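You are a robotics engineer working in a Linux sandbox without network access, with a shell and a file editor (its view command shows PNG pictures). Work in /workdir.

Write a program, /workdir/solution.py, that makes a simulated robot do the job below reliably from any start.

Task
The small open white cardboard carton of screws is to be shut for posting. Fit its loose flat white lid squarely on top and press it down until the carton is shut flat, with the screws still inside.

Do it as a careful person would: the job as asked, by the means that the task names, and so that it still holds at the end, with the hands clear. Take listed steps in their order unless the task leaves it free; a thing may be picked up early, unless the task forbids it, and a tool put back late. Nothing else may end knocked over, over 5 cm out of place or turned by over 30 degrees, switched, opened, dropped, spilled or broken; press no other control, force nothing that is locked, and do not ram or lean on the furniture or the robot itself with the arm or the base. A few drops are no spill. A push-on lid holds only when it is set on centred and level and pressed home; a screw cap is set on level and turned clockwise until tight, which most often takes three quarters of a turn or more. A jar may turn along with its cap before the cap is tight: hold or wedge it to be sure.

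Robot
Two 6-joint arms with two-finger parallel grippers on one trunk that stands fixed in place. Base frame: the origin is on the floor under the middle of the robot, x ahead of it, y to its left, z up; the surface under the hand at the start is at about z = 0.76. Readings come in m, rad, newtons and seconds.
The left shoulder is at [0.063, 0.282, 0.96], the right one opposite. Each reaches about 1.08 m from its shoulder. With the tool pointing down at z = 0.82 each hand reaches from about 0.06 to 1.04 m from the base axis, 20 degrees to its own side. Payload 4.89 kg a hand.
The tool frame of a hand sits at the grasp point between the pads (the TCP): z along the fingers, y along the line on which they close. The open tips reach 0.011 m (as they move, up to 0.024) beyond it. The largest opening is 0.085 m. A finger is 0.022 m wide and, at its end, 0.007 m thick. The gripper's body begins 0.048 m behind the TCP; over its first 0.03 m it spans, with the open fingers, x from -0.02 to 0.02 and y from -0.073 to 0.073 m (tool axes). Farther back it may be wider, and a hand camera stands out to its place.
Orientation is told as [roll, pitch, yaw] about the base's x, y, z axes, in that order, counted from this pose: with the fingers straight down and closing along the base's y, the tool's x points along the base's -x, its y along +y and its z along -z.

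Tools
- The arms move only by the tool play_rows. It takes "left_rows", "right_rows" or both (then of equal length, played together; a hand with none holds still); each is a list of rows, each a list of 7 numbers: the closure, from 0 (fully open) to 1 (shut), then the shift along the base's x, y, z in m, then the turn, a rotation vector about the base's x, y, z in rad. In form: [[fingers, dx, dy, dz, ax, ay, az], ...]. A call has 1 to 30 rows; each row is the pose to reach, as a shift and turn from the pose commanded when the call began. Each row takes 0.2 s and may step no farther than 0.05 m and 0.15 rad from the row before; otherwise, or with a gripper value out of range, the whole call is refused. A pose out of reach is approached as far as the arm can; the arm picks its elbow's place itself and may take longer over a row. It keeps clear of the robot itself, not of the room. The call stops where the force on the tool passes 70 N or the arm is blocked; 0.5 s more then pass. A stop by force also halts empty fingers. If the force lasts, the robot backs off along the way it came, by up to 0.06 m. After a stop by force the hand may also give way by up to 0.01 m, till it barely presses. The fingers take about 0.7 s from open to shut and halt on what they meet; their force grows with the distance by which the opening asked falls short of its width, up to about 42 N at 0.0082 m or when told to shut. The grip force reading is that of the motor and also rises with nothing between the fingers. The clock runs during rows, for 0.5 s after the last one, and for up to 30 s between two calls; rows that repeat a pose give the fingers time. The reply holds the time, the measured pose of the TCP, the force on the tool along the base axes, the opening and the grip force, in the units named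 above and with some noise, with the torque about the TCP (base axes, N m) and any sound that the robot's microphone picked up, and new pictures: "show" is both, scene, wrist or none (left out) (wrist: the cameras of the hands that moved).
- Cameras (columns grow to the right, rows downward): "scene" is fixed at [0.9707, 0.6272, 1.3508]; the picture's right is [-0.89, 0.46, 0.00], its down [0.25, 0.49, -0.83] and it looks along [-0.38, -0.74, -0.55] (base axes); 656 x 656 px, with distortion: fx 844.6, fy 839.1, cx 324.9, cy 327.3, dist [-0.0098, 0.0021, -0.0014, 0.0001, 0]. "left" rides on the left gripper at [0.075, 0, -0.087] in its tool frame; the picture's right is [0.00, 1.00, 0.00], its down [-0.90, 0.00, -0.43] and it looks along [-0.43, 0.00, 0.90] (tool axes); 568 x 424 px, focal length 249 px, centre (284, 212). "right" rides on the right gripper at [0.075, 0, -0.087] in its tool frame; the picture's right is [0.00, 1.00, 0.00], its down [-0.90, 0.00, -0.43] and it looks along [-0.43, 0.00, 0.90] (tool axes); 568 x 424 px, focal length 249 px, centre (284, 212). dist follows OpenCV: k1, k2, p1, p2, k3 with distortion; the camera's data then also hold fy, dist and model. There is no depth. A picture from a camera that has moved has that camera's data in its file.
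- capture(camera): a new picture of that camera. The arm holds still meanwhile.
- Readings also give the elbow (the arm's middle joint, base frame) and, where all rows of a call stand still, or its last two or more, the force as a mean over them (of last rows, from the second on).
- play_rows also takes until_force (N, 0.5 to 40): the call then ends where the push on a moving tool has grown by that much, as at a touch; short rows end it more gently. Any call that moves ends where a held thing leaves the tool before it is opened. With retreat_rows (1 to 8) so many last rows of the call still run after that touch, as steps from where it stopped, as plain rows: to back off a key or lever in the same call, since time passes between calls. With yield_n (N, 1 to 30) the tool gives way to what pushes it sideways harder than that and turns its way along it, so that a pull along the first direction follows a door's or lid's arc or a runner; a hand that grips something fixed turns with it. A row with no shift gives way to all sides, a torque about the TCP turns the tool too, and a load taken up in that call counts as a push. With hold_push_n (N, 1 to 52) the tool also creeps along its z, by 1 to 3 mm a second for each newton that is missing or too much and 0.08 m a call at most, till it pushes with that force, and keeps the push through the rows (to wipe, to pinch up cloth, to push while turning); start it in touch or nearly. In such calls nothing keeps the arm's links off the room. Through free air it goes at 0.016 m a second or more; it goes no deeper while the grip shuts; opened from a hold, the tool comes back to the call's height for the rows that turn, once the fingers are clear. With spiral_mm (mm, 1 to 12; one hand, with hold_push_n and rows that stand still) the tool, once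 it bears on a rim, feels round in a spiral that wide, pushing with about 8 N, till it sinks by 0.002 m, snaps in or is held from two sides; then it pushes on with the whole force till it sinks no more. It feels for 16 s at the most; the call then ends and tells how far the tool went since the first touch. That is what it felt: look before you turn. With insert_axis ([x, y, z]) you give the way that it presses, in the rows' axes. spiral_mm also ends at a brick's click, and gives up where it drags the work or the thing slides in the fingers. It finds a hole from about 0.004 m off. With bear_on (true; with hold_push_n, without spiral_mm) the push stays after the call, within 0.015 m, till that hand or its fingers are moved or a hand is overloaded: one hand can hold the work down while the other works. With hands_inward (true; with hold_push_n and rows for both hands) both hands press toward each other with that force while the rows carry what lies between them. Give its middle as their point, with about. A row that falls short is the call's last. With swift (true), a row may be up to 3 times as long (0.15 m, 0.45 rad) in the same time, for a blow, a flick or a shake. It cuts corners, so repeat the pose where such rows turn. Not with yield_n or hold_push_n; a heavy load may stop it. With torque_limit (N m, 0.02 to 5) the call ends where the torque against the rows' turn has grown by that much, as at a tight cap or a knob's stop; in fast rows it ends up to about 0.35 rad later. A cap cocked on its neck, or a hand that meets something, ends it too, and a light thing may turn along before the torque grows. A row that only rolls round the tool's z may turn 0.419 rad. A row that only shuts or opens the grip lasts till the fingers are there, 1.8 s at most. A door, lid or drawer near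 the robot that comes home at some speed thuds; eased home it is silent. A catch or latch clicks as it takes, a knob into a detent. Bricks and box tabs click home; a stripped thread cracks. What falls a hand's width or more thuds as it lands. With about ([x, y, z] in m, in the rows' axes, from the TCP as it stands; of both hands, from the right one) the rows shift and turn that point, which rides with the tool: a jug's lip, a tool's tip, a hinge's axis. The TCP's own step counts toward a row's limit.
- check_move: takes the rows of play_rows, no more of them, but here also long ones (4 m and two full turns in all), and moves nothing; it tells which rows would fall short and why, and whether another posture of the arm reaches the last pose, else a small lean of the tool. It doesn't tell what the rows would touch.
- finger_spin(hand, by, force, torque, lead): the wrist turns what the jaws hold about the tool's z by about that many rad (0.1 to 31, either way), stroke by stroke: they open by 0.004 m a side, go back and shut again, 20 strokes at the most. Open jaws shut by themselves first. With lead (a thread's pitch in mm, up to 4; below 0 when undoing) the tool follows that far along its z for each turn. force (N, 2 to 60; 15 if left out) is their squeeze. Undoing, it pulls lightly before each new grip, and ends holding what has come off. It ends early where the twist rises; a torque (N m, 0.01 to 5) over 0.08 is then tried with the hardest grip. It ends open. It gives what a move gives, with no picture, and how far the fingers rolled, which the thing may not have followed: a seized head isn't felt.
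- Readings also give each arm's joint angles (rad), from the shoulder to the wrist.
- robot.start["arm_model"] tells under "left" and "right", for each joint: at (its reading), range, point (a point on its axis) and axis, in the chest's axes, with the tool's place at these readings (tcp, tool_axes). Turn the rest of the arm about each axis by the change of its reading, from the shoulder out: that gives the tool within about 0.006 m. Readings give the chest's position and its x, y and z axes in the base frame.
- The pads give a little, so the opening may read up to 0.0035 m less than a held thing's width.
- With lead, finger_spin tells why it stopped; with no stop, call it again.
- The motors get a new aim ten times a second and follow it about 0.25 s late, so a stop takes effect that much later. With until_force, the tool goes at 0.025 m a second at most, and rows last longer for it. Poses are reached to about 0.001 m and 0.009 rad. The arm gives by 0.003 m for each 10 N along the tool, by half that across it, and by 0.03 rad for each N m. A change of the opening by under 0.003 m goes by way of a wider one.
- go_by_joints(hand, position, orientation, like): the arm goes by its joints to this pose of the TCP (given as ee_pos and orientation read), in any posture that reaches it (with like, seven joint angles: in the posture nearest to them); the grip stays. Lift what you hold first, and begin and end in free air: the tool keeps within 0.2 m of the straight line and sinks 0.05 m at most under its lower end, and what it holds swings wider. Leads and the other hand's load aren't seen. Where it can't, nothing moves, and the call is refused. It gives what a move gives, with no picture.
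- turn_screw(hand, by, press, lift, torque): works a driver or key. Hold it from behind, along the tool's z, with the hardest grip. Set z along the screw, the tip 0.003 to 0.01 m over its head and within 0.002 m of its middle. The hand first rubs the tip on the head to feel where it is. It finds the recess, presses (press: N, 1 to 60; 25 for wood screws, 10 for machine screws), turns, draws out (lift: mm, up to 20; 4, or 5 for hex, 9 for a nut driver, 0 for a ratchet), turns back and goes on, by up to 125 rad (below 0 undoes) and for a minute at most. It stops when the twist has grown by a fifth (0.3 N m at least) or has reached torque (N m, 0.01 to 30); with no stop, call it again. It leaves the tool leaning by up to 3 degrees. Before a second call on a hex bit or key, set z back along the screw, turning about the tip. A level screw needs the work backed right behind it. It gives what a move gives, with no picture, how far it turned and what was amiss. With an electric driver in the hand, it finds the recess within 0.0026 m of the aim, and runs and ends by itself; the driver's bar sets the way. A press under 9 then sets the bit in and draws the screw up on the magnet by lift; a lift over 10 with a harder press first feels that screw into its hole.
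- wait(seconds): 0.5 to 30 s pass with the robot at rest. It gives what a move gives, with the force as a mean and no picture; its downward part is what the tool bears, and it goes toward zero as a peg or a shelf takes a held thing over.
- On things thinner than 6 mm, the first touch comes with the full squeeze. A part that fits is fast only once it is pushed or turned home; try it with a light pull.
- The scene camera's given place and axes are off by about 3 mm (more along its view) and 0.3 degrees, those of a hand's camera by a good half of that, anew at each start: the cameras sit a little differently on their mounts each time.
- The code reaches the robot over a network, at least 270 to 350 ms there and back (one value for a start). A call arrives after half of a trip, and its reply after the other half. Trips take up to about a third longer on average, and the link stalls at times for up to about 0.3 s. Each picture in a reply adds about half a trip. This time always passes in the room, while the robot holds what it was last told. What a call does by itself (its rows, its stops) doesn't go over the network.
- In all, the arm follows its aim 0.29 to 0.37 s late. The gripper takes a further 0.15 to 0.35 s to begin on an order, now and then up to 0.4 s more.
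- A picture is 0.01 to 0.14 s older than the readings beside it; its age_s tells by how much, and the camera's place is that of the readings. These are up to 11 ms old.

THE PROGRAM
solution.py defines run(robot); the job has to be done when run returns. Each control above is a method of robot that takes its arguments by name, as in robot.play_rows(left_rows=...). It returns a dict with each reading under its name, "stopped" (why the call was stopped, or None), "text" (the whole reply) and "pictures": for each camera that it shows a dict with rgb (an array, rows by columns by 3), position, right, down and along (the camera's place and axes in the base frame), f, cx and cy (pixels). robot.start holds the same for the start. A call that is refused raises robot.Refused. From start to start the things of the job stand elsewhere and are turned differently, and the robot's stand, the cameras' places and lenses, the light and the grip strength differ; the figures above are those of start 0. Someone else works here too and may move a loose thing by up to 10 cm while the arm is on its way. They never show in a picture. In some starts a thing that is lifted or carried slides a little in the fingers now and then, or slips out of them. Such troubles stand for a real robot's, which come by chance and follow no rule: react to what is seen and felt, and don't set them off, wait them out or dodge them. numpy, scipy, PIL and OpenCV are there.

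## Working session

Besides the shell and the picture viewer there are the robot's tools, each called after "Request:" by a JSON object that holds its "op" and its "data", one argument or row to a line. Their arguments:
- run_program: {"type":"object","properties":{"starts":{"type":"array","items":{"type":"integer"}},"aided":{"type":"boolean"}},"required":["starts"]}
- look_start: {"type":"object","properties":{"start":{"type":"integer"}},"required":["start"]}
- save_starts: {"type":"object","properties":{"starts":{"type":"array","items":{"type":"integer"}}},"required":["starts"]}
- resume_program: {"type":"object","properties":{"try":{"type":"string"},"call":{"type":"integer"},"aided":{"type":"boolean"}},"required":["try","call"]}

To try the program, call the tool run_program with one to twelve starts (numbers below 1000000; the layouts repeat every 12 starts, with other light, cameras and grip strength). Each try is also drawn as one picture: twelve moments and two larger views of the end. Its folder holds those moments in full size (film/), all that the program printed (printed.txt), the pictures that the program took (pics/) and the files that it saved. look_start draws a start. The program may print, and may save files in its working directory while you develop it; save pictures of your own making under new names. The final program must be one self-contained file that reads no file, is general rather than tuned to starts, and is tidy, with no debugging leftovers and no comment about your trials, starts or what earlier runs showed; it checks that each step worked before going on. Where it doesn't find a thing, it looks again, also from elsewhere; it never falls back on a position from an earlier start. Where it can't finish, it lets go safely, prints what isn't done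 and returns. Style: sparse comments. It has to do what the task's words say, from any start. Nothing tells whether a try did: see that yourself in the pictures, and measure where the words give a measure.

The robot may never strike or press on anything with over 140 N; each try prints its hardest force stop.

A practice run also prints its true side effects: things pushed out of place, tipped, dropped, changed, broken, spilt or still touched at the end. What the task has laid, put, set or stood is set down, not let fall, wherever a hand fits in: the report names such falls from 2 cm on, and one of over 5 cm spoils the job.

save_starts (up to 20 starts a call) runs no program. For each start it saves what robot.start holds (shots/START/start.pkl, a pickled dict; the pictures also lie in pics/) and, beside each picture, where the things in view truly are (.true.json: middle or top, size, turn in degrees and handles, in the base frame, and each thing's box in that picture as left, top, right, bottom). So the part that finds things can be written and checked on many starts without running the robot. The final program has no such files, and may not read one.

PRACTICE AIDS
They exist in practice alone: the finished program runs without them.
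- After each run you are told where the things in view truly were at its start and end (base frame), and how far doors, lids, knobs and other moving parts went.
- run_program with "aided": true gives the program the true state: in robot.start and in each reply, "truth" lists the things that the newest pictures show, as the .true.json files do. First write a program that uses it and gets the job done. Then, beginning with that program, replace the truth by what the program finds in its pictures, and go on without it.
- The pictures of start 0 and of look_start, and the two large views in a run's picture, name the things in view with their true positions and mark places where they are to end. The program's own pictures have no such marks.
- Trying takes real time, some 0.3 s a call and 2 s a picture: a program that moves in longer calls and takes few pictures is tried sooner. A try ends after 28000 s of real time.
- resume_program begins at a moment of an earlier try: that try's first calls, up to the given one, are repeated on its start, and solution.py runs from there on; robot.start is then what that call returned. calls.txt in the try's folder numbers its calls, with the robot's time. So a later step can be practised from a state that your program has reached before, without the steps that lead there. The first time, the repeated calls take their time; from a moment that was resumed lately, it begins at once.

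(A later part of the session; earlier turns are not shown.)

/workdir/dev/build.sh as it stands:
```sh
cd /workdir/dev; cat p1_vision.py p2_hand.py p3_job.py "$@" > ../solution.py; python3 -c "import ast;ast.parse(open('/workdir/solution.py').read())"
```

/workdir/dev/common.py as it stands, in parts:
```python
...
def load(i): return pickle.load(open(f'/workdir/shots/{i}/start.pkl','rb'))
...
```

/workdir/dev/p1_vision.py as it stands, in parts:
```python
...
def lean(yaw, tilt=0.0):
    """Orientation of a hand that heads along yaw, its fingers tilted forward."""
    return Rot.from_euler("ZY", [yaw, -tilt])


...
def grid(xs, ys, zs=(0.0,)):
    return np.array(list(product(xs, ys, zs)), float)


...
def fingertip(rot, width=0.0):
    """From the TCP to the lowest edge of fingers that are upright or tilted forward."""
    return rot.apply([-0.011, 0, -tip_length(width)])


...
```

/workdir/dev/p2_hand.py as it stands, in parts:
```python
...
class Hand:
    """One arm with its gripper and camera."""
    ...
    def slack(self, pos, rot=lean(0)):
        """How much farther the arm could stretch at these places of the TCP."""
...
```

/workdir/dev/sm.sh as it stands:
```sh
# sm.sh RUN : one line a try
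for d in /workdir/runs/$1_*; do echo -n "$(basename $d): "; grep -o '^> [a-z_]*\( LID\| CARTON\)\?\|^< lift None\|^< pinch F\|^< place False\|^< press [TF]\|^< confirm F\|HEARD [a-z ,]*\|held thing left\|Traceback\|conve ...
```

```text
truly, at the end (base frame, m): small screw carton middle [0.781, 0.068, 0.768], turned -172.0 degrees; laptop battery middle [0.525, -0.6, 0.768], turned -82.0 degrees; first network plug middle [0.667, -0.52, 0.765], turned -90.0 degrees; solder reel middle [0.65, 0.613, 0.793], turned -90.0 degrees; memory module middle [0.554, -0.191, 0.786], turned -96.0 degrees; memory module middle [0.544, -0.19, 0.782], turned -96.0 degrees; laptop middle [0.583, -0.184, 0.78], turned -96.0 degrees; second network plug middle [0.667, -0.56, 0.765], turned -90.0 degrees; blue memory bundle middle [0.756, -0.439, 0.785], turned -114.0 degrees; laptop lid middle [0.584, -0.184, 0.764], turned to -0.0 degrees (shut 0.0, open 130.0); mouse main button middle [0.742, -0.299, 0.779], slid to -0.0 (shut 0.0, open 0.001); computer mouse middle [0.749, -0.328, 0.774], turned -102.0 degrees; green memory bundle middle [0.77, -0.415, 0.77], turned -126.0 degrees; mouse wheel middle [0.754, -0.303, 0.776], turned to 0.0 degrees (shut 0.0, open 360.0); clear memory tray middle [0.772, -0.417, 0.768], turned -126.0 degrees; blue patch lead middle [0.726, -0.577, 0.763]
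truly, parts that move: laptop lid turns from 0 (shut) to 130 (open) degrees: -0 at the start, -0 to -0 on the way, -0 at the end; laptop fan wheel turns from 0 (shut) to 360 (open) degrees: 0 at the start, 0 to 0 on the way, 0 at the end; battery lock slider slides from 0 (shut) to 3 (open) mm: 0 at the start, 0 to 0 on the way, 0 at the end; mouse main button slides from 0 (shut) to 1 (open) mm: -0 at the start, -0 to -0 on the way, -0 at the end; mouse wheel turns from 0 (shut) to 360 (open) degrees: 0 at the start, 0 to 0 on the way, 0 at the end; mouse menu button slides from 0 (shut) to 1 (open) mm: -0 at the start, -0 to -0 on the way, -0 at the end; monitor panel turns from 0 (shut) to 15 (open) degrees: -0 at the start, -0 to -0 on the way, -0 at the end; caddy screw turns from 0 (shut) to 720 (open) degrees: 0 at the start, 0 to 0 on the way, 0 at the end

start 244: the program ran to its end; ended at 98 s after 46 calls; force stops 0; side effects: none; picture: runs/022_start244/film.png
truly, at the start (base frame, m): small screw carton middle [0.671, 0.091, 0.768], turned 22.0 degrees; memory module middle [0.554, -0.191, 0.786], turned -96.0 degrees; laptop middle [0.583, -0.184, 0.78], turned -96.0 degrees; memory module middle [0.544, -0.19, 0.782], turned -96.0 degrees; caddy screw middle [0.629, -0.149, 0.79], turned to 0.0 degrees (shut 0.0, open 720.0); laptop lid middle [0.584, -0.184, 0.764], turned to -0.0 degrees (shut 0.0, open 130.0); caddy screw middle [0.691, -0.156, 0.79], turned to 0.0 degrees (shut 0.0, open 720.0); drive caddy middle [0.667, -0.094, 0.785], turned -96.0 degrees; mouse main button middle [0.742, -0.299, 0.779], slid to -0.0 (shut 0.0, open 0.001); mouse wheel middle [0.754, -0.303, 0.776], turned to 0.0 degrees (shut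 0.0, open 360.0); laptop fan wheel middle [0.549, -0.054, 0.785], turned to 0.0 degrees (shut 0.0, open 360.0); mouse menu button middle [0.767, -0.304, 0.779], slid to -0.0 (shut 0.0, open 0.001); computer mouse middle [0.749, -0.328, 0.774], turned -102.0 degrees; battery lock slider middle [0.509, -0.031, 0.791], slid to 0.0 (shut 0.0, open 0.003); blue memory bundle middle [0.756, -0.438, 0.785], turned -114.0 degrees; green memory bundle middle [0.77, -0.415, 0.77], turned -126.0 degrees
truly, at the end (base frame, m): small screw carton middle [0.672, 0.092, 0.768], turned 22.0 degrees; laptop battery middle [0.525, -0.6, 0.768], turned -82.0 degrees; first network plug middle [0.667, -0.52, 0.765], turned -90.0 degrees; solder reel middle [0.65, 0.614, 0.793], turned -90.0 degrees; memory module middle [0.554, -0.191, 0.786], turned -96.0 degrees; memory module middle [0.544, -0.19, 0.782], turned -96.0 degrees; second network plug middle [0.667, -0.56, 0.765], turned -90.0 degrees; laptop middle [0.583, -0.184, 0.78], turned -96.0 degrees; blue memory bundle middle [0.756, -0.438, 0.785], turned -114.0 degrees; laptop lid middle [0.584, -0.184, 0.764], turned to -0.0 degrees (shut 0.0, open 130.0); mouse main button middle [0.742, -0.299, 0.779], slid to -0.0 (shut 0.0, open 0.001); computer mouse middle [0.749, -0.328, 0.774], turned -102.0 degrees; green memory bundle middle [0.77, -0.415, 0.77], turned -126.0 degrees; clear memory tray middle [0.772, -0.417, 0.768], turned -126.0 degrees; rechargeable cell middle [0.766, 0.514, 0.767], turned -82.0 degrees; caddy screw middle [0.629, -0.149, 0.79], turned to 0.0 degrees (shut 0.0, open 720.0)
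truly, parts that move: caddy screw turns from 0 (shut) to 720 (open) degrees: 0 at the start, 0 to 0 on the way, 0 at the end; laptop lid turns from 0 (shut) to 130 (open) degrees: -0 at the start, -0 to -0 on the way, -0 at the end; caddy screw turns from 0 (shut) to 720 (open) degrees: 0 at the start, 0 to 0 on the way, 0 at the end; mouse main button slides from 0 (shut) to 1 (open) mm: -0 at the start, -0 to -0 on the way, -0 at the end; mouse wheel turns from 0 (shut) to 360 (open) degrees: 0 at the start, 0 to 0 on the way, 0 at the end; laptop fan wheel turns from 0 (shut) to 360 (open) degrees: 0 at the start, 0 to 0 on the way, 0 at the end; mouse menu button slides from 0 (shut) to 1 (open) mm: -0 at the start, -0 to -0 on the way, -0 at the end; battery lock slider slides from 0 (shut) to 3 (open) mm: 0 at the start, 0 to 0 on the way, 0 at the end

start 245: the program ran to its end; ended at 228 s after 100 calls; force stops 0; side effects: none; picture: runs/022_start245/film.png
truly, at the start (base frame, m): small screw carton middle [0.924, 0.168, 0.768], turned 107.0 degrees; dust brush middle [0.774, 0.258, 0.765], turned 90.0 degrees; blue power board middle [0.83, 0.32, 0.779], turned -90.0 degrees; board holder middle [0.83, 0.32, 0.77], turned -90.0 degrees; memory module middle [0.604, -0.141, 0.786], turned -96.0 degrees; memory module middle [0.594, -0.14, 0.782], turned -96.0 degrees; iron cord middle [0.87, 0.445, 0.771]; laptop middle [0.633, -0.134, 0.78], turned -96.0 degrees; laptop lid middle [0.634, -0.134, 0.764], turned to -0.0 degrees (shut 0.0, open 130.0); paste spreader middle [0.91, 0.38, 0.764], turned -82.0 degrees; rechargeable cell middle [0.828, 0.531, 0.767], turned -113.0 degrees; cross screwdriver middle [0.933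, 0.31, 0.768], turned 82.0 degrees; laptop fan wheel middle [0.599, -0.005, 0.785], turned to 0.0 degrees (shut 0.0, open 360.0); battery lock slider middle [0.559, 0.019, 0.791], slid to 0.0 (shut 0.0, open 0.003); rechargeable cell middle [0.816, 0.564, 0.767], turned -82.0 degrees; soldering iron middle [0.956, 0.49, 0.803], turned -90.0 degrees
truly, at the end (base frame, m): small screw carton middle [0.923, 0.168, 0.768], turned 106.0 degrees; laptop battery middle [0.575, -0.55, 0.768], turned -82.0 degrees; first network plug middle [0.717, -0.47, 0.765], turned -90.0 degrees; second network plug middle [0.717, -0.51, 0.765], turned -90.0 degrees; memory module middle [0.604, -0.141, 0.786], turned -96.0 degrees; memory module middle [0.594, -0.14, 0.782], turned -96.0 degrees; solder reel middle [0.7, 0.663, 0.793], turned -90.0 degrees; blue memory bundle middle [0.806, -0.389, 0.785], turned -114.0 degrees; laptop middle [0.633, -0.134, 0.78], turned -96.0 degrees; blue patch lead middle [0.776, -0.527, 0.763]; dust brush middle [0.774, 0.258, 0.765], turned 90.0 degrees; laptop lid middle [0.634, -0.134, 0.764], turned to -0.0 degrees (shut 0.0, open 130.0); green memory bundle middle [0.82, -0.365, 0.77], turned -126.0 degrees; computer mouse middle [0.799, -0.278, 0.774], turned -102.0 degrees; clear memory tray middle [0.822, -0.367, 0.768], turned -126.0 degrees; mouse main button middle [0.792, -0.249, 0.779], slid to -0.0 (shut 0.0, open 0.001)
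truly, parts that move: laptop lid turns from 0 (shut) to 130 (open) degrees: -0 at the start, -0 to -0 on the way, -0 at the end; laptop fan wheel turns from 0 (shut) to 360 (open) degrees: 0 at the start, 0 to 0 on the way, 0 at the end; battery lock slider slides from 0 (shut) to 3 (open) mm: 0 at the start, 0 to 0 on the way, 0 at the end; mouse main button slides from 0 (shut) to 1 (open) mm: -0 at the start, -0 to -0 on the way, -0 at the end; mouse wheel turns from 0 (shut) to 360 (open) degrees: 0 at the start, 0 to 0 on the way, 0 at the end; mouse menu button slides from 0 (shut) to 1 (open) mm: -0 at the start, -0 to -0 on the way, -0 at the end; monitor panel turns from 0 (shut) to 15 (open) degrees: -0 at the start, -0 to -0 on the way, -0 at the end; caddy screw turns from 0 (shut) to 720 (open) degrees: 0 at the start, 0 to 0 on the way, 0 at the end

start 246: the program ran to its end; ended at 176 s after 77 calls; force stops 0; side effects: none; picture: runs/022_start246/film.png
truly, at the start (base frame, m): small screw carton middle [0.871, 0.114, 0.768], turned 97.0 degrees; memory module middle [0.604, -0.191, 0.786], turned -96.0 degrees; memory module middle [0.594, -0.19, 0.782], turned -96.0 degrees; laptop middle [0.633, -0.184, 0.78], turned -96.0 degrees; laptop lid middle [0.634, -0.184, 0.764], turned to -0.0 degrees (shut 0.0, open 130.0); drive caddy middle [0.717, -0.094, 0.785], turned -96.0 degrees; laptop fan wheel middle [0.599, -0.055, 0.785], turned to 0.0 degrees (shut 0.0, open 360.0); battery lock slider middle [0.559, -0.031, 0.791], slid to 0.0 (shut 0.0, open 0.003); mouse main button middle [0.792, -0.299, 0.779], slid to -0.0 (shut 0.0, open 0.001); dust brush middle [0.774, 0.208, 0.765], turned 90.0 degrees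; mouse wheel middle [0.804, -0.303, 0.776], turned to 0.0 degrees (shut 0.0, open 360.0); mouse menu button middle [0.817, -0.304, 0.779], slid to -0.0 (shut 0.0, open 0.001); computer mouse middle [0.799, -0.328, 0.774], turned -102.0 degrees; blue power board middle [0.83, 0.27, 0.779], turned -90.0 degrees; board holder middle [0.83, 0.27, 0.77], turned -90.0 degrees; screw carton lid middle [0.84, -0.08, 0.761], turned -90.0 degrees
truly, at the end (base frame, m): small screw carton middle [0.87, 0.111, 0.768], turned 97.0 degrees; laptop battery middle [0.575, -0.6, 0.768], turned -82.0 degrees; memory module middle [0.604, -0.191, 0.786], turned -96.0 degrees; memory module middle [0.594, -0.19, 0.782], turned -96.0 degrees; laptop middle [0.633, -0.184, 0.78], turned -96.0 degrees; first network plug middle [0.717, -0.52, 0.765], turned -90.0 degrees; solder reel middle [0.7, 0.613, 0.793], turned -90.0 degrees; second network plug middle [0.717, -0.56, 0.765], turned -90.0 degrees; laptop lid middle [0.634, -0.184, 0.764], turned to -0.0 degrees (shut 0.0, open 130.0); blue memory bundle middle [0.806, -0.439, 0.785], turned -114.0 degrees; mouse main button middle [0.792, -0.299, 0.779], slid to -0.0 (shut 0.0, open 0.001); computer mouse middle [0.799, -0.328, 0.774], turned -102.0 degrees; mouse wheel middle [0.804, -0.303, 0.776], turned to 0.0 degrees (shut 0.0, open 360.0); green memory bundle middle [0.82, -0.415, 0.77], turned -126.0 degrees; blue patch lead middle [0.776, -0.577, 0.763]; clear memory tray middle [0.822, -0.417, 0.768], turned -126.0 degrees
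truly, parts that move: laptop lid turns from 0 (shut) to 130 (open) degrees: -0 at the start, -0 to -0 on the way, -0 at the end; laptop fan wheel turns from 0 (shut) to 360 (open) degrees: 0 at the start, 0 to 0 on the way, 0 at the end; battery lock slider slides from 0 (shut) to 3 (open) mm: 0 at the start, 0 to 0 on the way, 0 at the end; mouse main button slides from 0 (shut) to 1 (open) mm: -0 at the start, -0 to -0 on the way, -0 at the end; mouse wheel turns from 0 (shut) to 360 (open) degrees: 0 at the start, 0 to 0 on the way, 0 at the end; mouse menu button slides from 0 (shut) to 1 (open) mm: -0 at the start, -0 to -0 on the way, -0 at the end; monitor panel turns from 0 (shut) to 15 (open) degrees: -0 at the start, -0 to -0 on the way, -0 at the end; caddy screw turns from 0 (shut) to 720 (open) degrees: 0 at the start, 0 to 0 on the way, 0 at the end

start 247: the program ran to its end; ended at 202 s after 93 calls; force stops 0; side effects: none; picture: runs/022_start247/film.png
truly, at the start (base frame, m): small screw carton middle [0.956, 0.036, 0.768], turned -88.0 degrees; mouse main button middle [0.742, -0.299, 0.779], slid to -0.0 (shut 0.0, open 0.001); dust brush middle [0.724, 0.208, 0.765], turned 90.0 degrees; mouse wheel middle [0.754, -0.303, 0.776], turned to 0.0 degrees (shut 0.0, open 360.0); computer mouse middle [0.749, -0.328, 0.774], turned -102.0 degrees; mouse menu button middle [0.767, -0.304, 0.779], slid to -0.0 (shut 0.0, open 0.001); laptop middle [0.583, -0.184, 0.78], turned -96.0 degrees; blue power board middle [0.78, 0.27, 0.779], turned -90.0 degrees; board holder middle [0.78, 0.27, 0.77], turned -90.0 degrees; memory module middle [0.554, -0.191, 0.786], turned -96.0 degrees; memory module middle [0.544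, -0.19, 0.782], turned -96.0 degrees; laptop lid middle [0.584, -0.184, 0.764], turned to -0.0 degrees (shut 0.0, open 130.0); blue memory bundle middle [0.756, -0.439, 0.785], turned -114.0 degrees; green memory bundle middle [0.77, -0.415, 0.77], turned -126.0 degrees; clear memory tray middle [0.772, -0.417, 0.768], turned -126.0 degrees; stylus middle [0.842, -0.302, 0.764], turned -116.0 degrees
truly, at the end (base frame, m): small screw carton middle [0.955, 0.035, 0.768], turned -88.0 degrees; laptop battery middle [0.525, -0.6, 0.768], turned -82.0 degrees; first network plug middle [0.667, -0.52, 0.765], turned -90.0 degrees; solder reel middle [0.65, 0.613, 0.793], turned -90.0 degrees; memory module middle [0.554, -0.191, 0.786], turned -96.0 degrees; memory module middle [0.544, -0.19, 0.782], turned -96.0 degrees; laptop middle [0.583, -0.184, 0.78], turned -96.0 degrees; second network plug middle [0.667, -0.56, 0.765], turned -90.0 degrees; blue memory bundle middle [0.756, -0.439, 0.785], turned -114.0 degrees; laptop lid middle [0.584, -0.184, 0.764], turned to -0.0 degrees (shut 0.0, open 130.0); mouse main button middle [0.742, -0.299, 0.779], slid to -0.0 (shut 0.0, open 0.001); computer mouse middle [0.749, -0.328, 0.774], turned -102.0 degrees; green memory bundle middle [0.77, -0.415, 0.77], turned -126.0 degrees; mouse wheel middle [0.754, -0.303, 0.776], turned to 0.0 degrees (shut 0.0, open 360.0); clear memory tray middle [0.772, -0.417, 0.768], turned -126.0 degrees; mouse menu button middle [0.767, -0.304, 0.779], slid to -0.0 (shut 0.0, open 0.001)
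truly, parts that move: mouse main button slides from 0 (shut) to 1 (open) mm: -0 at the start, -0 to -0 on the way, -0 at the end; mouse wheel turns from 0 (shut) to 360 (open) degrees: 0 at the start, 0 to 0 on the way, 0 at the end; mouse menu button slides from 0 (shut) to 1 (open) mm: -0 at the start, -0 to -0 on the way, -0 at the end; laptop lid turns from 0 (shut) to 130 (open) degrees: -0 at the start, -0 to -0 on the way, -0 at the end; cable test key slides from 0 (shut) to 2 (open) mm: -0 at the start, -0 to -0 on the way, -0 at the end; monitor panel turns from 0 (shut) to 15 (open) degrees: -0 at the start, -0 to -0 on the way, -0 at the end; caddy screw turns from 0 (shut) to 720 (open) degrees: 0 at the start, 0 to 0 on the way, 0 at the end; caddy screw turns from 0 (shut) to 720 (open) degrees: 0 at the start, 0 to 0 on the way, 0 at the end

start 248: the program ran to its end; ended at 158 s after 75 calls; force stops 0; side effects: none; picture: runs/022_start248/film.png
truly, at the start (base frame, m): small screw carton middle [0.868, 0.042, 0.768], turned -140.0 degrees; blue power board middle [0.83, 0.27, 0.779], turned -90.0 degrees; board holder middle [0.83, 0.27, 0.77], turned -90.0 degrees; dust brush middle [0.774, 0.208, 0.765], turned 90.0 degrees; iron cord middle [0.87, 0.395, 0.771]; memory module middle [0.604, -0.191, 0.786], turned -96.0 degrees; memory module middle [0.594, -0.19, 0.782], turned -96.0 degrees; rechargeable cell middle [0.828, 0.481, 0.767], turned -113.0 degrees; rechargeable cell middle [0.816, 0.514, 0.767], turned -82.0 degrees; laptop middle [0.633, -0.184, 0.78], turned -96.0 degrees; soldering iron middle [0.956, 0.44, 0.803], turned -90.0 degrees; paste spreader middle [0.91, 0.33, 0.764], turned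 -82.0 degrees; laptop lid middle [0.634, -0.184, 0.764], turned to -0.0 degrees (shut 0.0, open 130.0); solder reel middle [0.7, 0.613, 0.793], turned -90.0 degrees; laptop fan wheel middle [0.599, -0.055, 0.785], turned to 0.0 degrees (shut 0.0, open 360.0); battery lock slider middle [0.559, -0.031, 0.791], slid to 0.0 (shut 0.0, open 0.003)
truly, at the end (base frame, m): small screw carton middle [0.868, 0.042, 0.768], turned -140.0 degrees; laptop battery middle [0.575, -0.6, 0.768], turned -82.0 degrees; memory module middle [0.604, -0.191, 0.786], turned -96.0 degrees; memory module middle [0.594, -0.19, 0.782], turned -96.0 degrees; first network plug middle [0.717, -0.52, 0.765], turned -90.0 degrees; laptop middle [0.633, -0.184, 0.78], turned -96.0 degrees; solder reel middle [0.7, 0.613, 0.793], turned -90.0 degrees; second network plug middle [0.717, -0.56, 0.765], turned -90.0 degrees; laptop lid middle [0.634, -0.184, 0.764], turned to -0.0 degrees (shut 0.0, open 130.0); blue memory bundle middle [0.806, -0.439, 0.785], turned -114.0 degrees; mouse main button middle [0.792, -0.299, 0.779], slid to -0.0 (shut 0.0, open 0.001); computer mouse middle [0.799, -0.328, 0.774], turned -102.0 degrees; green memory bundle middle [0.82, -0.415, 0.77], turned -126.0 degrees; mouse wheel middle [0.804, -0.303, 0.776], turned to 0.0 degrees (shut 0.0, open 360.0); blue patch lead middle [0.776, -0.577, 0.763]; clear memory tray middle [0.822, -0.417, 0.768], turned -126.0 degrees
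truly, parts that move: laptop lid turns from 0 (shut) to 130 (open) degrees: -0 at the start, -0 to -0 on the way, -0 at the end; laptop fan wheel turns from 0 (shut) to 360 (open) degrees: 0 at the start, 0 to 0 on the way, 0 at the end; battery lock slider slides from 0 (shut) to 3 (open) mm: 0 at the start, 0 to 0 on the way, 0 at the end; mouse main button slides from 0 (shut) to 1 (open) mm: -0 at the start, -0 to -0 on the way, -0 at the end; mouse wheel turns from 0 (shut) to 360 (open) degrees: 0 at the start, 0 to 0 on the way, 0 at the end; mouse menu button slides from 0 (shut) to 1 (open) mm: -0 at the start, -0 to -0 on the way, -0 at the end; monitor panel turns from 0 (shut) to 15 (open) degrees: -0 at the start, -0 to -0 on the way, -0 at the end; caddy screw turns from 0 (shut) to 720 (open) degrees: 0 at the start, 0 to 0 on the way, 0 at the end

start 249: the program ran to its end; ended at 171 s after 82 calls; force stops 0; side effects: none; picture: runs/022_start249/film.png
truly, at the start (base frame, m): small screw carton middle [0.85, 0.062, 0.768], turned -102.0 degrees; memory module middle [0.604, -0.191, 0.786], turned -96.0 degrees; memory module middle [0.594, -0.19, 0.782], turned -96.0 degrees; laptop middle [0.633, -0.184, 0.78], turned -96.0 degrees; laptop lid middle [0.634, -0.184, 0.764], turned to -0.0 degrees (shut 0.0, open 130.0); laptop fan wheel middle [0.599, -0.054, 0.785], turned to 0.0 degrees (shut 0.0, open 360.0); dust brush middle [0.774, 0.209, 0.765], turned 90.0 degrees; battery lock slider middle [0.559, -0.031, 0.791], slid to 0.0 (shut 0.0, open 0.003); drive caddy middle [0.717, -0.094, 0.785], turned -96.0 degrees; blue power board middle [0.83, 0.27, 0.779], turned -90.0 degrees; board holder middle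 [0.83, 0.27, 0.77], turned -90.0 degrees; card reader middle [0.776, 0.01, 0.764], turned 77.0 degrees; mouse main button middle [0.792, -0.299, 0.779], slid to -0.0 (shut 0.0, open 0.001); mouse wheel middle [0.804, -0.303, 0.776], turned to 0.0 degrees (shut 0.0, open 360.0); mouse menu button middle [0.817, -0.304, 0.779], slid to -0.0 (shut 0.0, open 0.001); computer mouse middle [0.799, -0.328, 0.774], turned -102.0 degrees
truly, at the end (base frame, m): small screw carton middle [0.85, 0.063, 0.768], turned -102.0 degrees; laptop battery middle [0.575, -0.6, 0.768], turned -82.0 degrees; memory module middle [0.604, -0.191, 0.786], turned -96.0 degrees; memory module middle [0.594, -0.19, 0.782], turned -96.0 degrees; first network plug middle [0.717, -0.52, 0.765], turned -90.0 degrees; laptop middle [0.633, -0.184, 0.78], turned -96.0 degrees; second network plug middle [0.717, -0.56, 0.765], turned -90.0 degrees; laptop lid middle [0.634, -0.184, 0.764], turned to -0.0 degrees (shut 0.0, open 130.0); blue memory bundle middle [0.806, -0.438, 0.785], turned -114.0 degrees; mouse main button middle [0.792, -0.299, 0.779], slid to -0.0 (shut 0.0, open 0.001); computer mouse middle [0.799, -0.328, 0.774], turned -102.0 degrees; green memory bundle middle [0.82, -0.415, 0.77], turned -126.0 degrees; mouse wheel middle [0.804, -0.303, 0.776], turned to 0.0 degrees (shut 0.0, open 360.0); blue patch lead middle [0.777, -0.577, 0.763]; clear memory tray middle [0.822, -0.417, 0.768], turned -126.0 degrees; mouse menu button middle [0.817, -0.304, 0.779], slid to -0.0 (shut 0.0, open 0.001)
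truly, parts that move: laptop lid turns from 0 (shut) to 130 (open) degrees: -0 at the start, -0 to -0 on the way, -0 at the end; laptop fan wheel turns from 0 (shut) to 360 (open) degrees: 0 at the start, 0 to 0 on the way, 0 at the end; battery lock slider slides from 0 (shut) to 3 (open) mm: 0 at the start, 0 to 0 on the way, 0 at the end; mouse main button slides from 0 (shut) to 1 (open) mm: -0 at the start, -0 to -0 on the way, -0 at the end; mouse wheel turns from 0 (shut) to 360 (open) degrees: 0 at the start, 0 to 0 on the way, 0 at the end; mouse menu button slides from 0 (shut) to 1 (open) mm: -0 at the start, -0 to -0 on the way, -0 at the end; monitor panel turns from 0 (shut) to 15 (open) degrees: -0 at the start, -0 to -0 on the way, -0 at the end; caddy screw turns from 0 (shut) to 720 (open) degrees: 0 at the start, 0 to 0 on the way, 0 at the end

start 250: the program ran to its end; ended at 73 s after 39 calls; force stops 0; side effects: none; picture: runs/022_start250/film.png
truly, at the start (base frame, m): small screw carton middle [1.046, -0.029, 0.768], turned 174.0 degrees; memory module middle [0.604, -0.191, 0.786], turned -96.0 degrees; laptop middle [0.633, -0.184, 0.78], turned -96.0 degrees; memory module middle [0.594, -0.19, 0.782], turned -96.0 degrees; laptop lid middle [0.634, -0.184, 0.764], turned to -0.0 degrees (shut 0.0, open 130.0); mouse main button middle [0.792, -0.299, 0.779], slid to -0.0 (shut 0.0, open 0.001); computer mouse middle [0.799, -0.328, 0.774], turned -102.0 degrees; mouse menu button middle [0.817, -0.304, 0.779], slid to -0.0 (shut 0.0, open 0.001); blue memory bundle middle [0.806, -0.439, 0.785], turned -114.0 degrees; first network plug middle [0.717, -0.52, 0.765], turned -90.0 degrees; green memory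 bundle middle [0.82, -0.415, 0.77], turned -126.0 degrees; clear memory tray middle [0.822, -0.417, 0.768], turned -126.0 degrees; drive caddy middle [0.717, -0.094, 0.785], turned -96.0 degrees; second network plug middle [0.717, -0.56, 0.765], turned -90.0 degrees; laptop fan wheel middle [0.599, -0.055, 0.785], turned to 0.0 degrees (shut 0.0, open 360.0); cable test key middle [0.862, -0.444, 0.785], slid to -0.0 (shut 0.0, open 0.002)
truly, at the end (base frame, m): small screw carton middle [1.103, -0.029, 0.768], turned 174.0 degrees; laptop battery middle [0.575, -0.6, 0.768], turned -82.0 degrees; memory module middle [0.604, -0.191, 0.786], turned -96.0 degrees; memory module middle [0.594, -0.19, 0.782], turned -96.0 degrees; first network plug middle [0.717, -0.52, 0.765], turned -90.0 degrees; laptop middle [0.633, -0.184, 0.78], turned -96.0 degrees; solder reel middle [0.7, 0.613, 0.793], turned -90.0 degrees; second network plug middle [0.717, -0.56, 0.765], turned -90.0 degrees; laptop lid middle [0.634, -0.184, 0.764], turned to -0.0 degrees (shut 0.0, open 130.0); blue memory bundle middle [0.806, -0.439, 0.785], turned -114.0 degrees; mouse main button middle [0.792, -0.299, 0.779], slid to -0.0 (shut 0.0, open 0.001); computer mouse middle [0.799, -0.328, 0.774], turned -102.0 degrees; green memory bundle middle [0.82, -0.415, 0.77], turned -126.0 degrees; blue patch lead middle [0.776, -0.577, 0.763]; clear memory tray middle [0.822, -0.417, 0.768], turned -126.0 degrees; mouse menu button middle [0.817, -0.304, 0.779], slid to -0.0 (shut 0.0, open 0.001)
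truly, parts that move: laptop lid turns from 0 (shut) to 130 (open) degrees: -0 at the start, -0 to -0 on the way, -0 at the end; mouse main button slides from 0 (shut) to 1 (open) mm: -0 at the start, -0 to -0 on the way, -0 at the end; mouse menu button slides from 0 (shut) to 1 (open) mm: -0 at the start, -0 to -0 on the way, -0 at the end; laptop fan wheel turns from 0 (shut) to 360 (open) degrees: 0 at the start, 0 to 0 on the way, 0 at the end; cable test key slides from 0 (shut) to 2 (open) mm: -0 at the start, -0 to -0 on the way, -0 at the end; monitor panel turns from 0 (shut) to 15 (open) degrees: -0 at the start, -0 to -0 on the way, -0 at the end; caddy screw turns from 0 (shut) to 720 (open) degrees: 0 at the start, 0 to 0 on the way, 0 at the end; caddy screw turns from 0 (shut) to 720 (open) degrees: 0 at the start, 0 to 0 on the way, 0 at the end
The carton is not shut: the carton is out of reach

start 251: the program ran to its end; ended at 173 s after 75 calls; force stops 0; side effects: none; picture: runs/022_start251/film.png
truly, at the start (base frame, m): small screw carton middle [0.989, 0.028, 0.768], turned 117.0 degrees; mouse main button middle [0.742, -0.299, 0.779], slid to -0.0 (shut 0.0, open 0.001); mouse wheel middle [0.754, -0.303, 0.776], turned to 0.0 degrees (shut 0.0, open 360.0); mouse menu button middle [0.767, -0.304, 0.779], slid to -0.0 (shut 0.0, open 0.001); laptop middle [0.583, -0.184, 0.78], turned -96.0 degrees; computer mouse middle [0.749, -0.328, 0.774], turned -102.0 degrees; memory module middle [0.554, -0.191, 0.786], turned -96.0 degrees; memory module middle [0.544, -0.19, 0.782], turned -96.0 degrees; laptop lid middle [0.584, -0.184, 0.764], turned to -0.0 degrees (shut 0.0, open 130.0); drive caddy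 middle [0.667, -0.094, 0.785], turned -96.0 degrees; blue memory bundle middle [0.756, -0.439, 0.785], turned -114.0 degrees; stylus middle [0.842, -0.302, 0.764], turned -116.0 degrees; green memory bundle middle [0.77, -0.415, 0.77], turned -126.0 degrees; ashtray collar middle [0.92, -0.161, 0.847], turned -102.0 degrees; clear memory tray middle [0.772, -0.417, 0.768], turned -126.0 degrees; dust brush middle [0.724, 0.208, 0.765], turned 90.0 degrees
truly, at the end (base frame, m): small screw carton middle [0.988, 0.028, 0.768], turned 116.0 degrees; laptop battery middle [0.525, -0.6, 0.768], turned -82.0 degrees; first network plug middle [0.667, -0.52, 0.765], turned -90.0 degrees; solder reel middle [0.65, 0.613, 0.793], turned -90.0 degrees; memory module middle [0.554, -0.191, 0.786], turned -96.0 degrees; memory module middle [0.544, -0.19, 0.782], turned -96.0 degrees; laptop middle [0.583, -0.184, 0.78], turned -96.0 degrees; second network plug middle [0.667, -0.56, 0.765], turned -90.0 degrees; blue memory bundle middle [0.756, -0.439, 0.785], turned -114.0 degrees; laptop lid middle [0.584, -0.184, 0.764], turned to -0.0 degrees (shut 0.0, open 130.0); mouse main button middle [0.742, -0.299, 0.779], slid to -0.0 (shut 0.0, open 0.001); computer mouse middle [0.749, -0.328, 0.774], turned -102.0 degrees; green memory bundle middle [0.77, -0.415, 0.77], turned -126.0 degrees; mouse wheel middle [0.754, -0.303, 0.776], turned to 0.0 degrees (shut 0.0, open 360.0); clear memory tray middle [0.772, -0.417, 0.768], turned -126.0 degrees; mouse menu button middle [0.767, -0.304, 0.779], slid to -0.0 (shut 0.0, open 0.001)
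truly, parts that move: mouse main button slides from 0 (shut) to 1 (open) mm: -0 at the start, -0 to -0 on the way, -0 at the end; mouse wheel turns from 0 (shut) to 360 (open) degrees: 0 at the start, 0 to 0 on the way, 0 at the end; mouse menu button slides from 0 (shut) to 1 (open) mm: -0 at the start, -0 to -0 on the way, -0 at the end; laptop lid turns from 0 (shut) to 130 (open) degrees: -0 at the start, -0 to -0 on the way, -0 at the end; monitor panel turns from 0 (shut) to 15 (open) degrees: -0 at the start, -0 to -0 on the way, -0 at the end; caddy screw turns from 0 (shut) to 720 (open) degrees: 0 at the start, 0 to 0 on the way, 0 at the end; caddy screw turns from 0 (shut) to 720 (open) degrees: 0 at the start, 0 to 0 on the way, 0 at the end; caddy screw turns from 0 (shut) to 720 (open) degrees: 0 at the start, 0 to 0 on the way, 0 at the end
```

```bash
cd /workdir/dev; bash sm.sh 022; cat > t26.py <<'EOF'
import pickle,types,sys
import numpy as np
m=types.ModuleType('sol'); sys.modules['sol']=m
exec(open('p1_vision.py').read()+open('p2_hand.py').read()+open('p3_job.py').read(),m.__dict__)
globals().update({k:v for k,v in m.__dict__.items() if not k.startswith('__')})
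st=pickle.load(open('../shots/10/start.pkl','rb'))
R=types.SimpleNamespace(start=st)
if __name__=='__main__':
  for k,v in st['arm_model']['right'].items(): print(k,v)
  h=Hand(R,'right'); print(h.shoulder)
  for tilt in (33,40,48,55,60):
    out=[]
    for hd in (-10,0,10,20,30,40,50):
        rot=lean(np.radians(hd),np.radians(tilt))
        xs=np.arange(.9,1.2,.001); tips=grid(xs,(-.04,),(.77,))
        s=h.slack(tips-fingertip(rot),rot)
        out.append(xs[s>0.001].max().round(3))
    print(tilt,*out)
EOF
python3 t26.py
```

```text
022_start240: l l c ? fetch shift l c ? fetch shift l c pinch lift place l press HEARD snap press T l put_back shift l ? 
022_start241: l l c ? fetch shift l c pinch lift held thing left lift None lay_aside l c pinch lift place l press HEARD snap press T l put_back shift l ? 
022_start242: l l c pinch lift held thing left lift None lay_aside l c pinch lift held thing left lift None lay_aside l c pinch lift place l press HEARD snap press T l 
022_start243: l l c pinch lift place held thing left convey False place False lay_aside l c pinch lift place held thing left convey False place False lay_aside l pinch lift place l press HEARD snap press T l 
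022_start244: l l c pinch lift place l press HEARD snap press T l 
022_start245: l l c ? fetch shift l c pinch lift held thing left lift None lay_aside l c pinch lift place l press HEARD snap press T l put_back shift l ? 
022_start246: l l c ? fetch shift l c pinch lift place l press HEARD snap press T l put_back shift l ? 
022_start247: l l c ? fetch shift l c pinch lift place held thing left convey False place False lay_aside l c pinch lift place l press HEARD snap press T l put_back shift l ? 
022_start248: l l c ? fetch shift l c pinch lift place l press HEARD snap press T l put_back shift l ? 
022_start249: l l c ? fetch shift l c pinch lift place l press HEARD snap press T l put_back shift l ? 
022_start250: l l c ? fetch shift l c ? fetch 
022_start251: l l c ? fetch shift l c pinch lift place l press HEARD snap press T l put_back shift l ? 
at [-0.13003, 0.39741, 0.0, 1.58092, 1.9792, 1.57062, -0.12985]
range [[-2.96706, 2.96706], [-1.65806, 1.95477], [0.0, 0.0], [0.03491, 2.86234], [-1.15192, 4.76475], [-2.96706, 2.96706], [-3.05433, 3.05433]]
point [[0.06, -0.42, 0.0], [0.0779, -0.2832, 0.0], [0.0779, -0.2832, 0.0], [0.224, -0.4344, 0.3919], [0.5809, -0.4811, 0.2364], [0.5973, -0.3551, 0.2364], [0.6966, -0.3681, 0.1365]]
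axis [[0.0, 0.0, 1.0], [0.1297, 0.9916, 0.0], [0.0, 0.0, 0.0], [0.1297, 0.9916, 0.0], [-0.1297, -0.9916, 0.0], [-0.9916, 0.1297, -0.0006], [0.0007, 0.0001, -1.0]]
slides [False, False, False, False, False, False, False]
tcp [0.6967, -0.3681, -0.0055]
tool_axes [[-1.0, 0.0003, -0.0007], [0.0003, 1.0, 0.0001], [0.0007, 0.0001, -1.0]]
[ 0.06 -0.42  0.96]
33 1.011 1.023 1.03 1.033 1.033 1.028 1.02
40 1.028 1.041 1.05 1.053 1.053 1.047 1.037
48 1.04 1.056 1.066 1.07 1.069 1.063 1.052
55 1.045 1.062 1.074 1.079 1.078 1.07 1.058
60 1.045 1.064 1.076 1.082 1.08 1.072 1.059
```

```bash
cd /workdir/dev; bash build.sh; wc -l ../solution.py; awk 'length>120{print FILENAME": "FNR": "length}' ../solution.py; grep -n "#" ../solution.py | cut -c1-150; grep -n "open(\|pickle\|truth\|print(" ../solution.py; python3 - <<'EOF'
import ast,re
s=open('/workdir/solution.py').read(); t=ast.parse(s)
names={n.name for n in ast.walk(t) if isinstance(n,(ast.FunctionDef,ast.ClassDef))}|{x.id for n in t.body if isinstance(n,ast.Assign) for x in ast.walk(n.targets[0]) if isinstance(x,ast.Name)}|set(re.findall(r'self\.(\w+) =',s))
print('unused',[n for n in names if len(re.findall(r'\b'+n+r'\b',s))<2])
EOF
```

```text
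880 ../solution.py
13:CARD = 0.0022  # the lid's thickness to the touch
15:FREE_X = 0.87  # nearer than this and above FREE_Z the hands move unguarded
60:# ---------------------------------------------------------------- seeing
228:        unknowns = np.array([1, 1, free, 30 * free, 30 * free, 30, not free], float)  # shift, turn, bloom
231:            across = normals - UP * ((normals * rays).sum(1) / rays[:, 2])[:, None]  # square to the line of sight
311:# ---------------------------------------------------------------- moving
324:        self.mount = np.zeros(7)  # the camera's shift, turn and change of focal length
498:# ---------------------------------------------------------------- the job
513:        self.blocked = np.zeros(3)  # where the hand could not get at the carton
637:            cost += self.bench.clutter(pos + rot.apply([-0.09, 0, 0.09]), 0.038, [self.lid])  # the low camera
665:        if grasp.shallow:  # too weak for carrying, good for drawing it out
740:            hand.move(hand.aim - 0.006 * UP)  # keeps the tips on the bench while they close
741:        hand.grip(width - 0.0018, slowly=True)  # a hard squeeze would spring the thin card out
879:        print(f"The carton is {'shut, but not back in its place' if job.closed else 'not shut'}: {reason}")
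unused ['run']
```

Request:
{"op": "run_program", "data": {
  "starts": [3600,3601,3602,3603,3604,3605,3606,3607,3608,3609,3610,3611]
}}

```text
start 3600: the program ran to its end; ended at 221 s after 106 calls; force stops 0; side effects: none; picture: runs/023_start3600/film.png
truly, at the start (base frame, m): small screw carton middle [0.877, 0.076, 0.768], turned -89.0 degrees; laptop middle [0.633, -0.234, 0.78], turned -96.0 degrees; memory module middle [0.604, -0.241, 0.786], turned -96.0 degrees; memory module middle [0.594, -0.24, 0.782], turned -96.0 degrees; laptop lid middle [0.634, -0.234, 0.764], turned to -0.0 degrees (shut 0.0, open 130.0); drive caddy middle [0.717, -0.144, 0.785], turned -96.0 degrees; mouse main button middle [0.792, -0.349, 0.779], slid to -0.0 (shut 0.0, open 0.001); dust brush middle [0.774, 0.158, 0.765], turned 90.0 degrees; mouse wheel middle [0.804, -0.353, 0.776], turned to 0.0 degrees (shut 0.0, open 360.0); mouse menu button middle [0.817, -0.354, 0.779], slid to -0.0 (shut 0.0, open 0.001); laptop fan wheel middle [0.599, -0.105, 0.785], turned to 0.0 degrees (shut 0.0, open 360.0); computer mouse middle [0.799, -0.378, 0.774], turned -102.0 degrees; blue power board middle [0.83, 0.22, 0.779], turned -90.0 degrees; battery lock slider middle [0.559, -0.081, 0.791], slid to 0.0 (shut 0.0, open 0.003); board holder middle [0.83, 0.22, 0.77], turned -90.0 degrees; screw carton lid middle [0.84, -0.13, 0.761], turned -90.0 degrees
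truly, at the end (base frame, m): small screw carton middle [0.876, 0.076, 0.768], turned -88.0 degrees; memory module middle [0.604, -0.241, 0.786], turned -96.0 degrees; memory module middle [0.594, -0.24, 0.782], turned -96.0 degrees; laptop middle [0.633, -0.234, 0.78], turned -96.0 degrees; solder reel middle [0.7, 0.563, 0.793], turned -90.0 degrees; laptop lid middle [0.634, -0.234, 0.764], turned to -0.0 degrees (shut 0.0, open 130.0); laptop battery middle [0.575, -0.65, 0.768], turned -82.0 degrees; first network plug middle [0.717, -0.57, 0.765], turned -90.0 degrees; pad enter key middle [0.582, 0.7, 0.777], slid to -0.0 (shut 0.0, open 0.003); mouse main button middle [0.792, -0.349, 0.779], slid to -0.0 (shut 0.0, open 0.001); pad plus key middle [0.62, 0.7, 0.778], slid to -0.0 (shut 0.0, open 0.003); pad full stop key middle [0.573, 0.719, 0.776], slid to -0.0 (shut 0.0, open 0.003); blue memory bundle middle [0.806, -0.489, 0.785], turned -114.0 degrees; computer mouse middle [0.799, -0.378, 0.774], turned -102.0 degrees; pad three key middle [0.592, 0.719, 0.777], slid to -0.0 (shut 0.0, open 0.003); mouse wheel middle [0.804, -0.353, 0.776], turned to 0.0 degrees (shut 0.0, open 360.0)
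truly, parts that move: laptop lid turns from 0 (shut) to 130 (open) degrees: -0 at the start, -0 to -0 on the way, -0 at the end; mouse main button slides from 0 (shut) to 1 (open) mm: -0 at the start, -0 to -0 on the way, -0 at the end; mouse wheel turns from 0 (shut) to 360 (open) degrees: 0 at the start, 0 to 0 on the way, 0 at the end; mouse menu button slides from 0 (shut) to 1 (open) mm: -0 at the start, -0 to -0 on the way, -0 at the end; laptop fan wheel turns from 0 (shut) to 360 (open) degrees: 0 at the start, 0 to 0 on the way, 0 at the end; battery lock slider slides from 0 (shut) to 3 (open) mm: 0 at the start, 0 to 0 on the way, 0 at the end; monitor panel turns from 0 (shut) to 15 (open) degrees: -0 at the start, -0 to -0 on the way, -0 at the end; caddy screw turns from 0 (shut) to 720 (open) degrees: 0 at the start, 0 to 0 on the way, 0 at the end

start 3601: the program ran to its end; ended at 198 s after 81 calls; force stops 0; side effects: none; picture: runs/023_start3601/film.png
truly, at the start (base frame, m): small screw carton middle [1.038, 0.028, 0.768], turned -3.0 degrees; memory module middle [0.604, -0.191, 0.786], turned -96.0 degrees; memory module middle [0.594, -0.19, 0.782], turned -96.0 degrees; laptop middle [0.633, -0.184, 0.78], turned -96.0 degrees; laptop lid middle [0.634, -0.184, 0.764], turned to -0.0 degrees (shut 0.0, open 130.0); laptop fan wheel middle [0.599, -0.054, 0.785], turned to 0.0 degrees (shut 0.0, open 360.0); mouse main button middle [0.792, -0.299, 0.779], slid to -0.0 (shut 0.0, open 0.001); drive caddy middle [0.717, -0.094, 0.785], turned -96.0 degrees; battery lock slider middle [0.559, -0.031, 0.791], slid to 0.0 (shut 0.0, open 0.003); dust brush middle [0.774, 0.209, 0.765], turned 90.0 degrees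; computer mouse middle [0.799, -0.328, 0.774], turned -102.0 degrees; mouse menu button middle [0.817, -0.304, 0.779], slid to -0.0 (shut 0.0, open 0.001); blue power board middle [0.83, 0.27, 0.779], turned -90.0 degrees; board holder middle [0.83, 0.27, 0.77], turned -90.0 degrees; blue memory bundle middle [0.806, -0.438, 0.785], turned -114.0 degrees; green memory bundle middle [0.82, -0.415, 0.77], turned -126.0 degrees
truly, at the end (base frame, m): small screw carton middle [1.036, 0.026, 0.768], turned -2.0 degrees; laptop battery middle [0.575, -0.6, 0.768], turned -82.0 degrees; memory module middle [0.604, -0.191, 0.786], turned -96.0 degrees; memory module middle [0.594, -0.19, 0.782], turned -96.0 degrees; first network plug middle [0.717, -0.52, 0.765], turned -90.0 degrees; laptop middle [0.633, -0.184, 0.78], turned -96.0 degrees; solder reel middle [0.7, 0.614, 0.793], turned -90.0 degrees; second network plug middle [0.717, -0.56, 0.765], turned -90.0 degrees; laptop lid middle [0.634, -0.184, 0.764], turned to -0.0 degrees (shut 0.0, open 130.0); blue memory bundle middle [0.806, -0.438, 0.785], turned -114.0 degrees; mouse main button middle [0.792, -0.299, 0.779], slid to -0.0 (shut 0.0, open 0.001); computer mouse middle [0.799, -0.328, 0.774], turned -102.0 degrees; green memory bundle middle [0.82, -0.415, 0.77], turned -126.0 degrees; blue patch lead middle [0.777, -0.577, 0.763]; clear memory tray middle [0.822, -0.417, 0.768], turned -126.0 degrees; mouse menu button middle [0.817, -0.304, 0.779], slid to -0.0 (shut 0.0, open 0.001)
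truly, parts that move: laptop lid turns from 0 (shut) to 130 (open) degrees: -0 at the start, -0 to -0 on the way, -0 at the end; laptop fan wheel turns from 0 (shut) to 360 (open) degrees: 0 at the start, 0 to 0 on the way, 0 at the end; mouse main button slides from 0 (shut) to 1 (open) mm: -0 at the start, -0 to -0 on the way, -0 at the end; battery lock slider slides from 0 (shut) to 3 (open) mm: 0 at the start, 0 to 0 on the way, 0 at the end; mouse menu button slides from 0 (shut) to 1 (open) mm: -0 at the start, -0 to -0 on the way, -0 at the end; monitor panel turns from 0 (shut) to 15 (open) degrees: -0 at the start, -0 to -0 on the way, -0 at the end; caddy screw turns from 0 (shut) to 720 (open) degrees: 0 at the start, 0 to 0 on the way, 0 at the end; caddy screw turns from 0 (shut) to 720 (open) degrees: 0 at the start, 0 to 0 on the way, 0 at the end

start 3602: the program ran to its end; ended at 151 s after 78 calls; force stops 0; side effects: none; picture: runs/023_start3602/film.png
truly, at the start (base frame, m): small screw carton middle [0.7, 0.095, 0.768], turned -10.0 degrees; laptop middle [0.583, -0.184, 0.78], turned -96.0 degrees; mouse main button middle [0.742, -0.299, 0.779], slid to -0.0 (shut 0.0, open 0.001); memory module middle [0.554, -0.191, 0.786], turned -96.0 degrees; mouse wheel middle [0.754, -0.303, 0.776], turned to 0.0 degrees (shut 0.0, open 360.0); memory module middle [0.544, -0.19, 0.782], turned -96.0 degrees; mouse menu button middle [0.767, -0.304, 0.779], slid to -0.0 (shut 0.0, open 0.001); computer mouse middle [0.749, -0.328, 0.774], turned -102.0 degrees; laptop lid middle [0.584, -0.184, 0.764], turned to -0.0 degrees (shut 0.0, open 130.0); drive caddy middle [0.667, -0.094, 0.785], turned -96.0 degrees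; blue memory bundle middle [0.756, -0.439, 0.785], turned -114.0 degrees; green memory bundle middle [0.77, -0.415, 0.77], turned -126.0 degrees; dust brush middle [0.724, 0.208, 0.765], turned 90.0 degrees; clear memory tray middle [0.772, -0.417, 0.768], turned -126.0 degrees; stylus middle [0.842, -0.302, 0.764], turned -116.0 degrees; blue power board middle [0.78, 0.27, 0.779], turned -90.0 degrees
truly, at the end (base frame, m): small screw carton middle [0.7, 0.095, 0.768], turned -10.0 degrees; laptop battery middle [0.525, -0.6, 0.768], turned -82.0 degrees; first network plug middle [0.667, -0.52, 0.765], turned -90.0 degrees; solder reel middle [0.65, 0.613, 0.793], turned -90.0 degrees; memory module middle [0.554, -0.191, 0.786], turned -96.0 degrees; memory module middle [0.544, -0.19, 0.782], turned -96.0 degrees; laptop middle [0.583, -0.184, 0.78], turned -96.0 degrees; second network plug middle [0.667, -0.56, 0.765], turned -90.0 degrees; blue memory bundle middle [0.756, -0.439, 0.785], turned -114.0 degrees; laptop lid middle [0.584, -0.184, 0.764], turned to -0.0 degrees (shut 0.0, open 130.0); mouse main button middle [0.742, -0.299, 0.779], slid to -0.0 (shut 0.0, open 0.001); computer mouse middle [0.749, -0.328, 0.774], turned -102.0 degrees; green memory bundle middle [0.77, -0.415, 0.77], turned -126.0 degrees; mouse wheel middle [0.754, -0.303, 0.776], turned to 0.0 degrees (shut 0.0, open 360.0); clear memory tray middle [0.772, -0.417, 0.768], turned -126.0 degrees; mouse menu button middle [0.767, -0.304, 0.779], slid to -0.0 (shut 0.0, open 0.001)
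truly, parts that move: mouse main button slides from 0 (shut) to 1 (open) mm: -0 at the start, -0 to -0 on the way, -0 at the end; mouse wheel turns from 0 (shut) to 360 (open) degrees: 0 at the start, 0 to 0 on the way, 0 at the end; mouse menu button slides from 0 (shut) to 1 (open) mm: -0 at the start, -0 to -0 on the way, -0 at the end; laptop lid turns from 0 (shut) to 130 (open) degrees: -0 at the start, -0 to -0 on the way, -0 at the end; laptop fan wheel turns from 0 (shut) to 360 (open) degrees: 0 at the start, 0 to 0 on the way, 0 at the end; monitor panel turns from 0 (shut) to 15 (open) degrees: -0 at the start, -0 to -0 on the way, -0 at the end; caddy screw turns from 0 (shut) to 720 (open) degrees: 0 at the start, 0 to 0 on the way, 0 at the end; caddy screw turns from 0 (shut) to 720 (open) degrees: 0 at the start, 0 to 0 on the way, 0 at the end

start 3603: the program ran to its end; ended at 88 s after 43 calls; force stops 0; side effects: none; picture: runs/023_start3603/film.png
truly, at the start (base frame, m): small screw carton middle [0.782, 0.068, 0.768], turned -172.0 degrees; memory module middle [0.554, -0.191, 0.786], turned -96.0 degrees; memory module middle [0.544, -0.19, 0.782], turned -96.0 degrees; laptop middle [0.583, -0.184, 0.78], turned -96.0 degrees; laptop lid middle [0.584, -0.184, 0.764], turned to -0.0 degrees (shut 0.0, open 130.0); laptop fan wheel middle [0.549, -0.054, 0.785], turned to 0.0 degrees (shut 0.0, open 360.0); battery lock slider middle [0.509, -0.031, 0.791], slid to 0.0 (shut 0.0, open 0.003); drive caddy middle [0.667, -0.094, 0.785], turned -96.0 degrees; dust brush middle [0.724, 0.209, 0.765], turned 90.0 degrees; blue power board middle [0.78, 0.27, 0.779], turned -90.0 degrees; board holder middle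 [0.78, 0.27, 0.77], turned -90.0 degrees; mouse main button middle [0.742, -0.299, 0.779], slid to -0.0 (shut 0.0, open 0.001); mouse wheel middle [0.754, -0.303, 0.776], turned to 0.0 degrees (shut 0.0, open 360.0); mouse menu button middle [0.767, -0.304, 0.779], slid to -0.0 (shut 0.0, open 0.001); computer mouse middle [0.749, -0.328, 0.774], turned -102.0 degrees; card reader middle [0.726, 0.01, 0.764], turned 77.0 degrees
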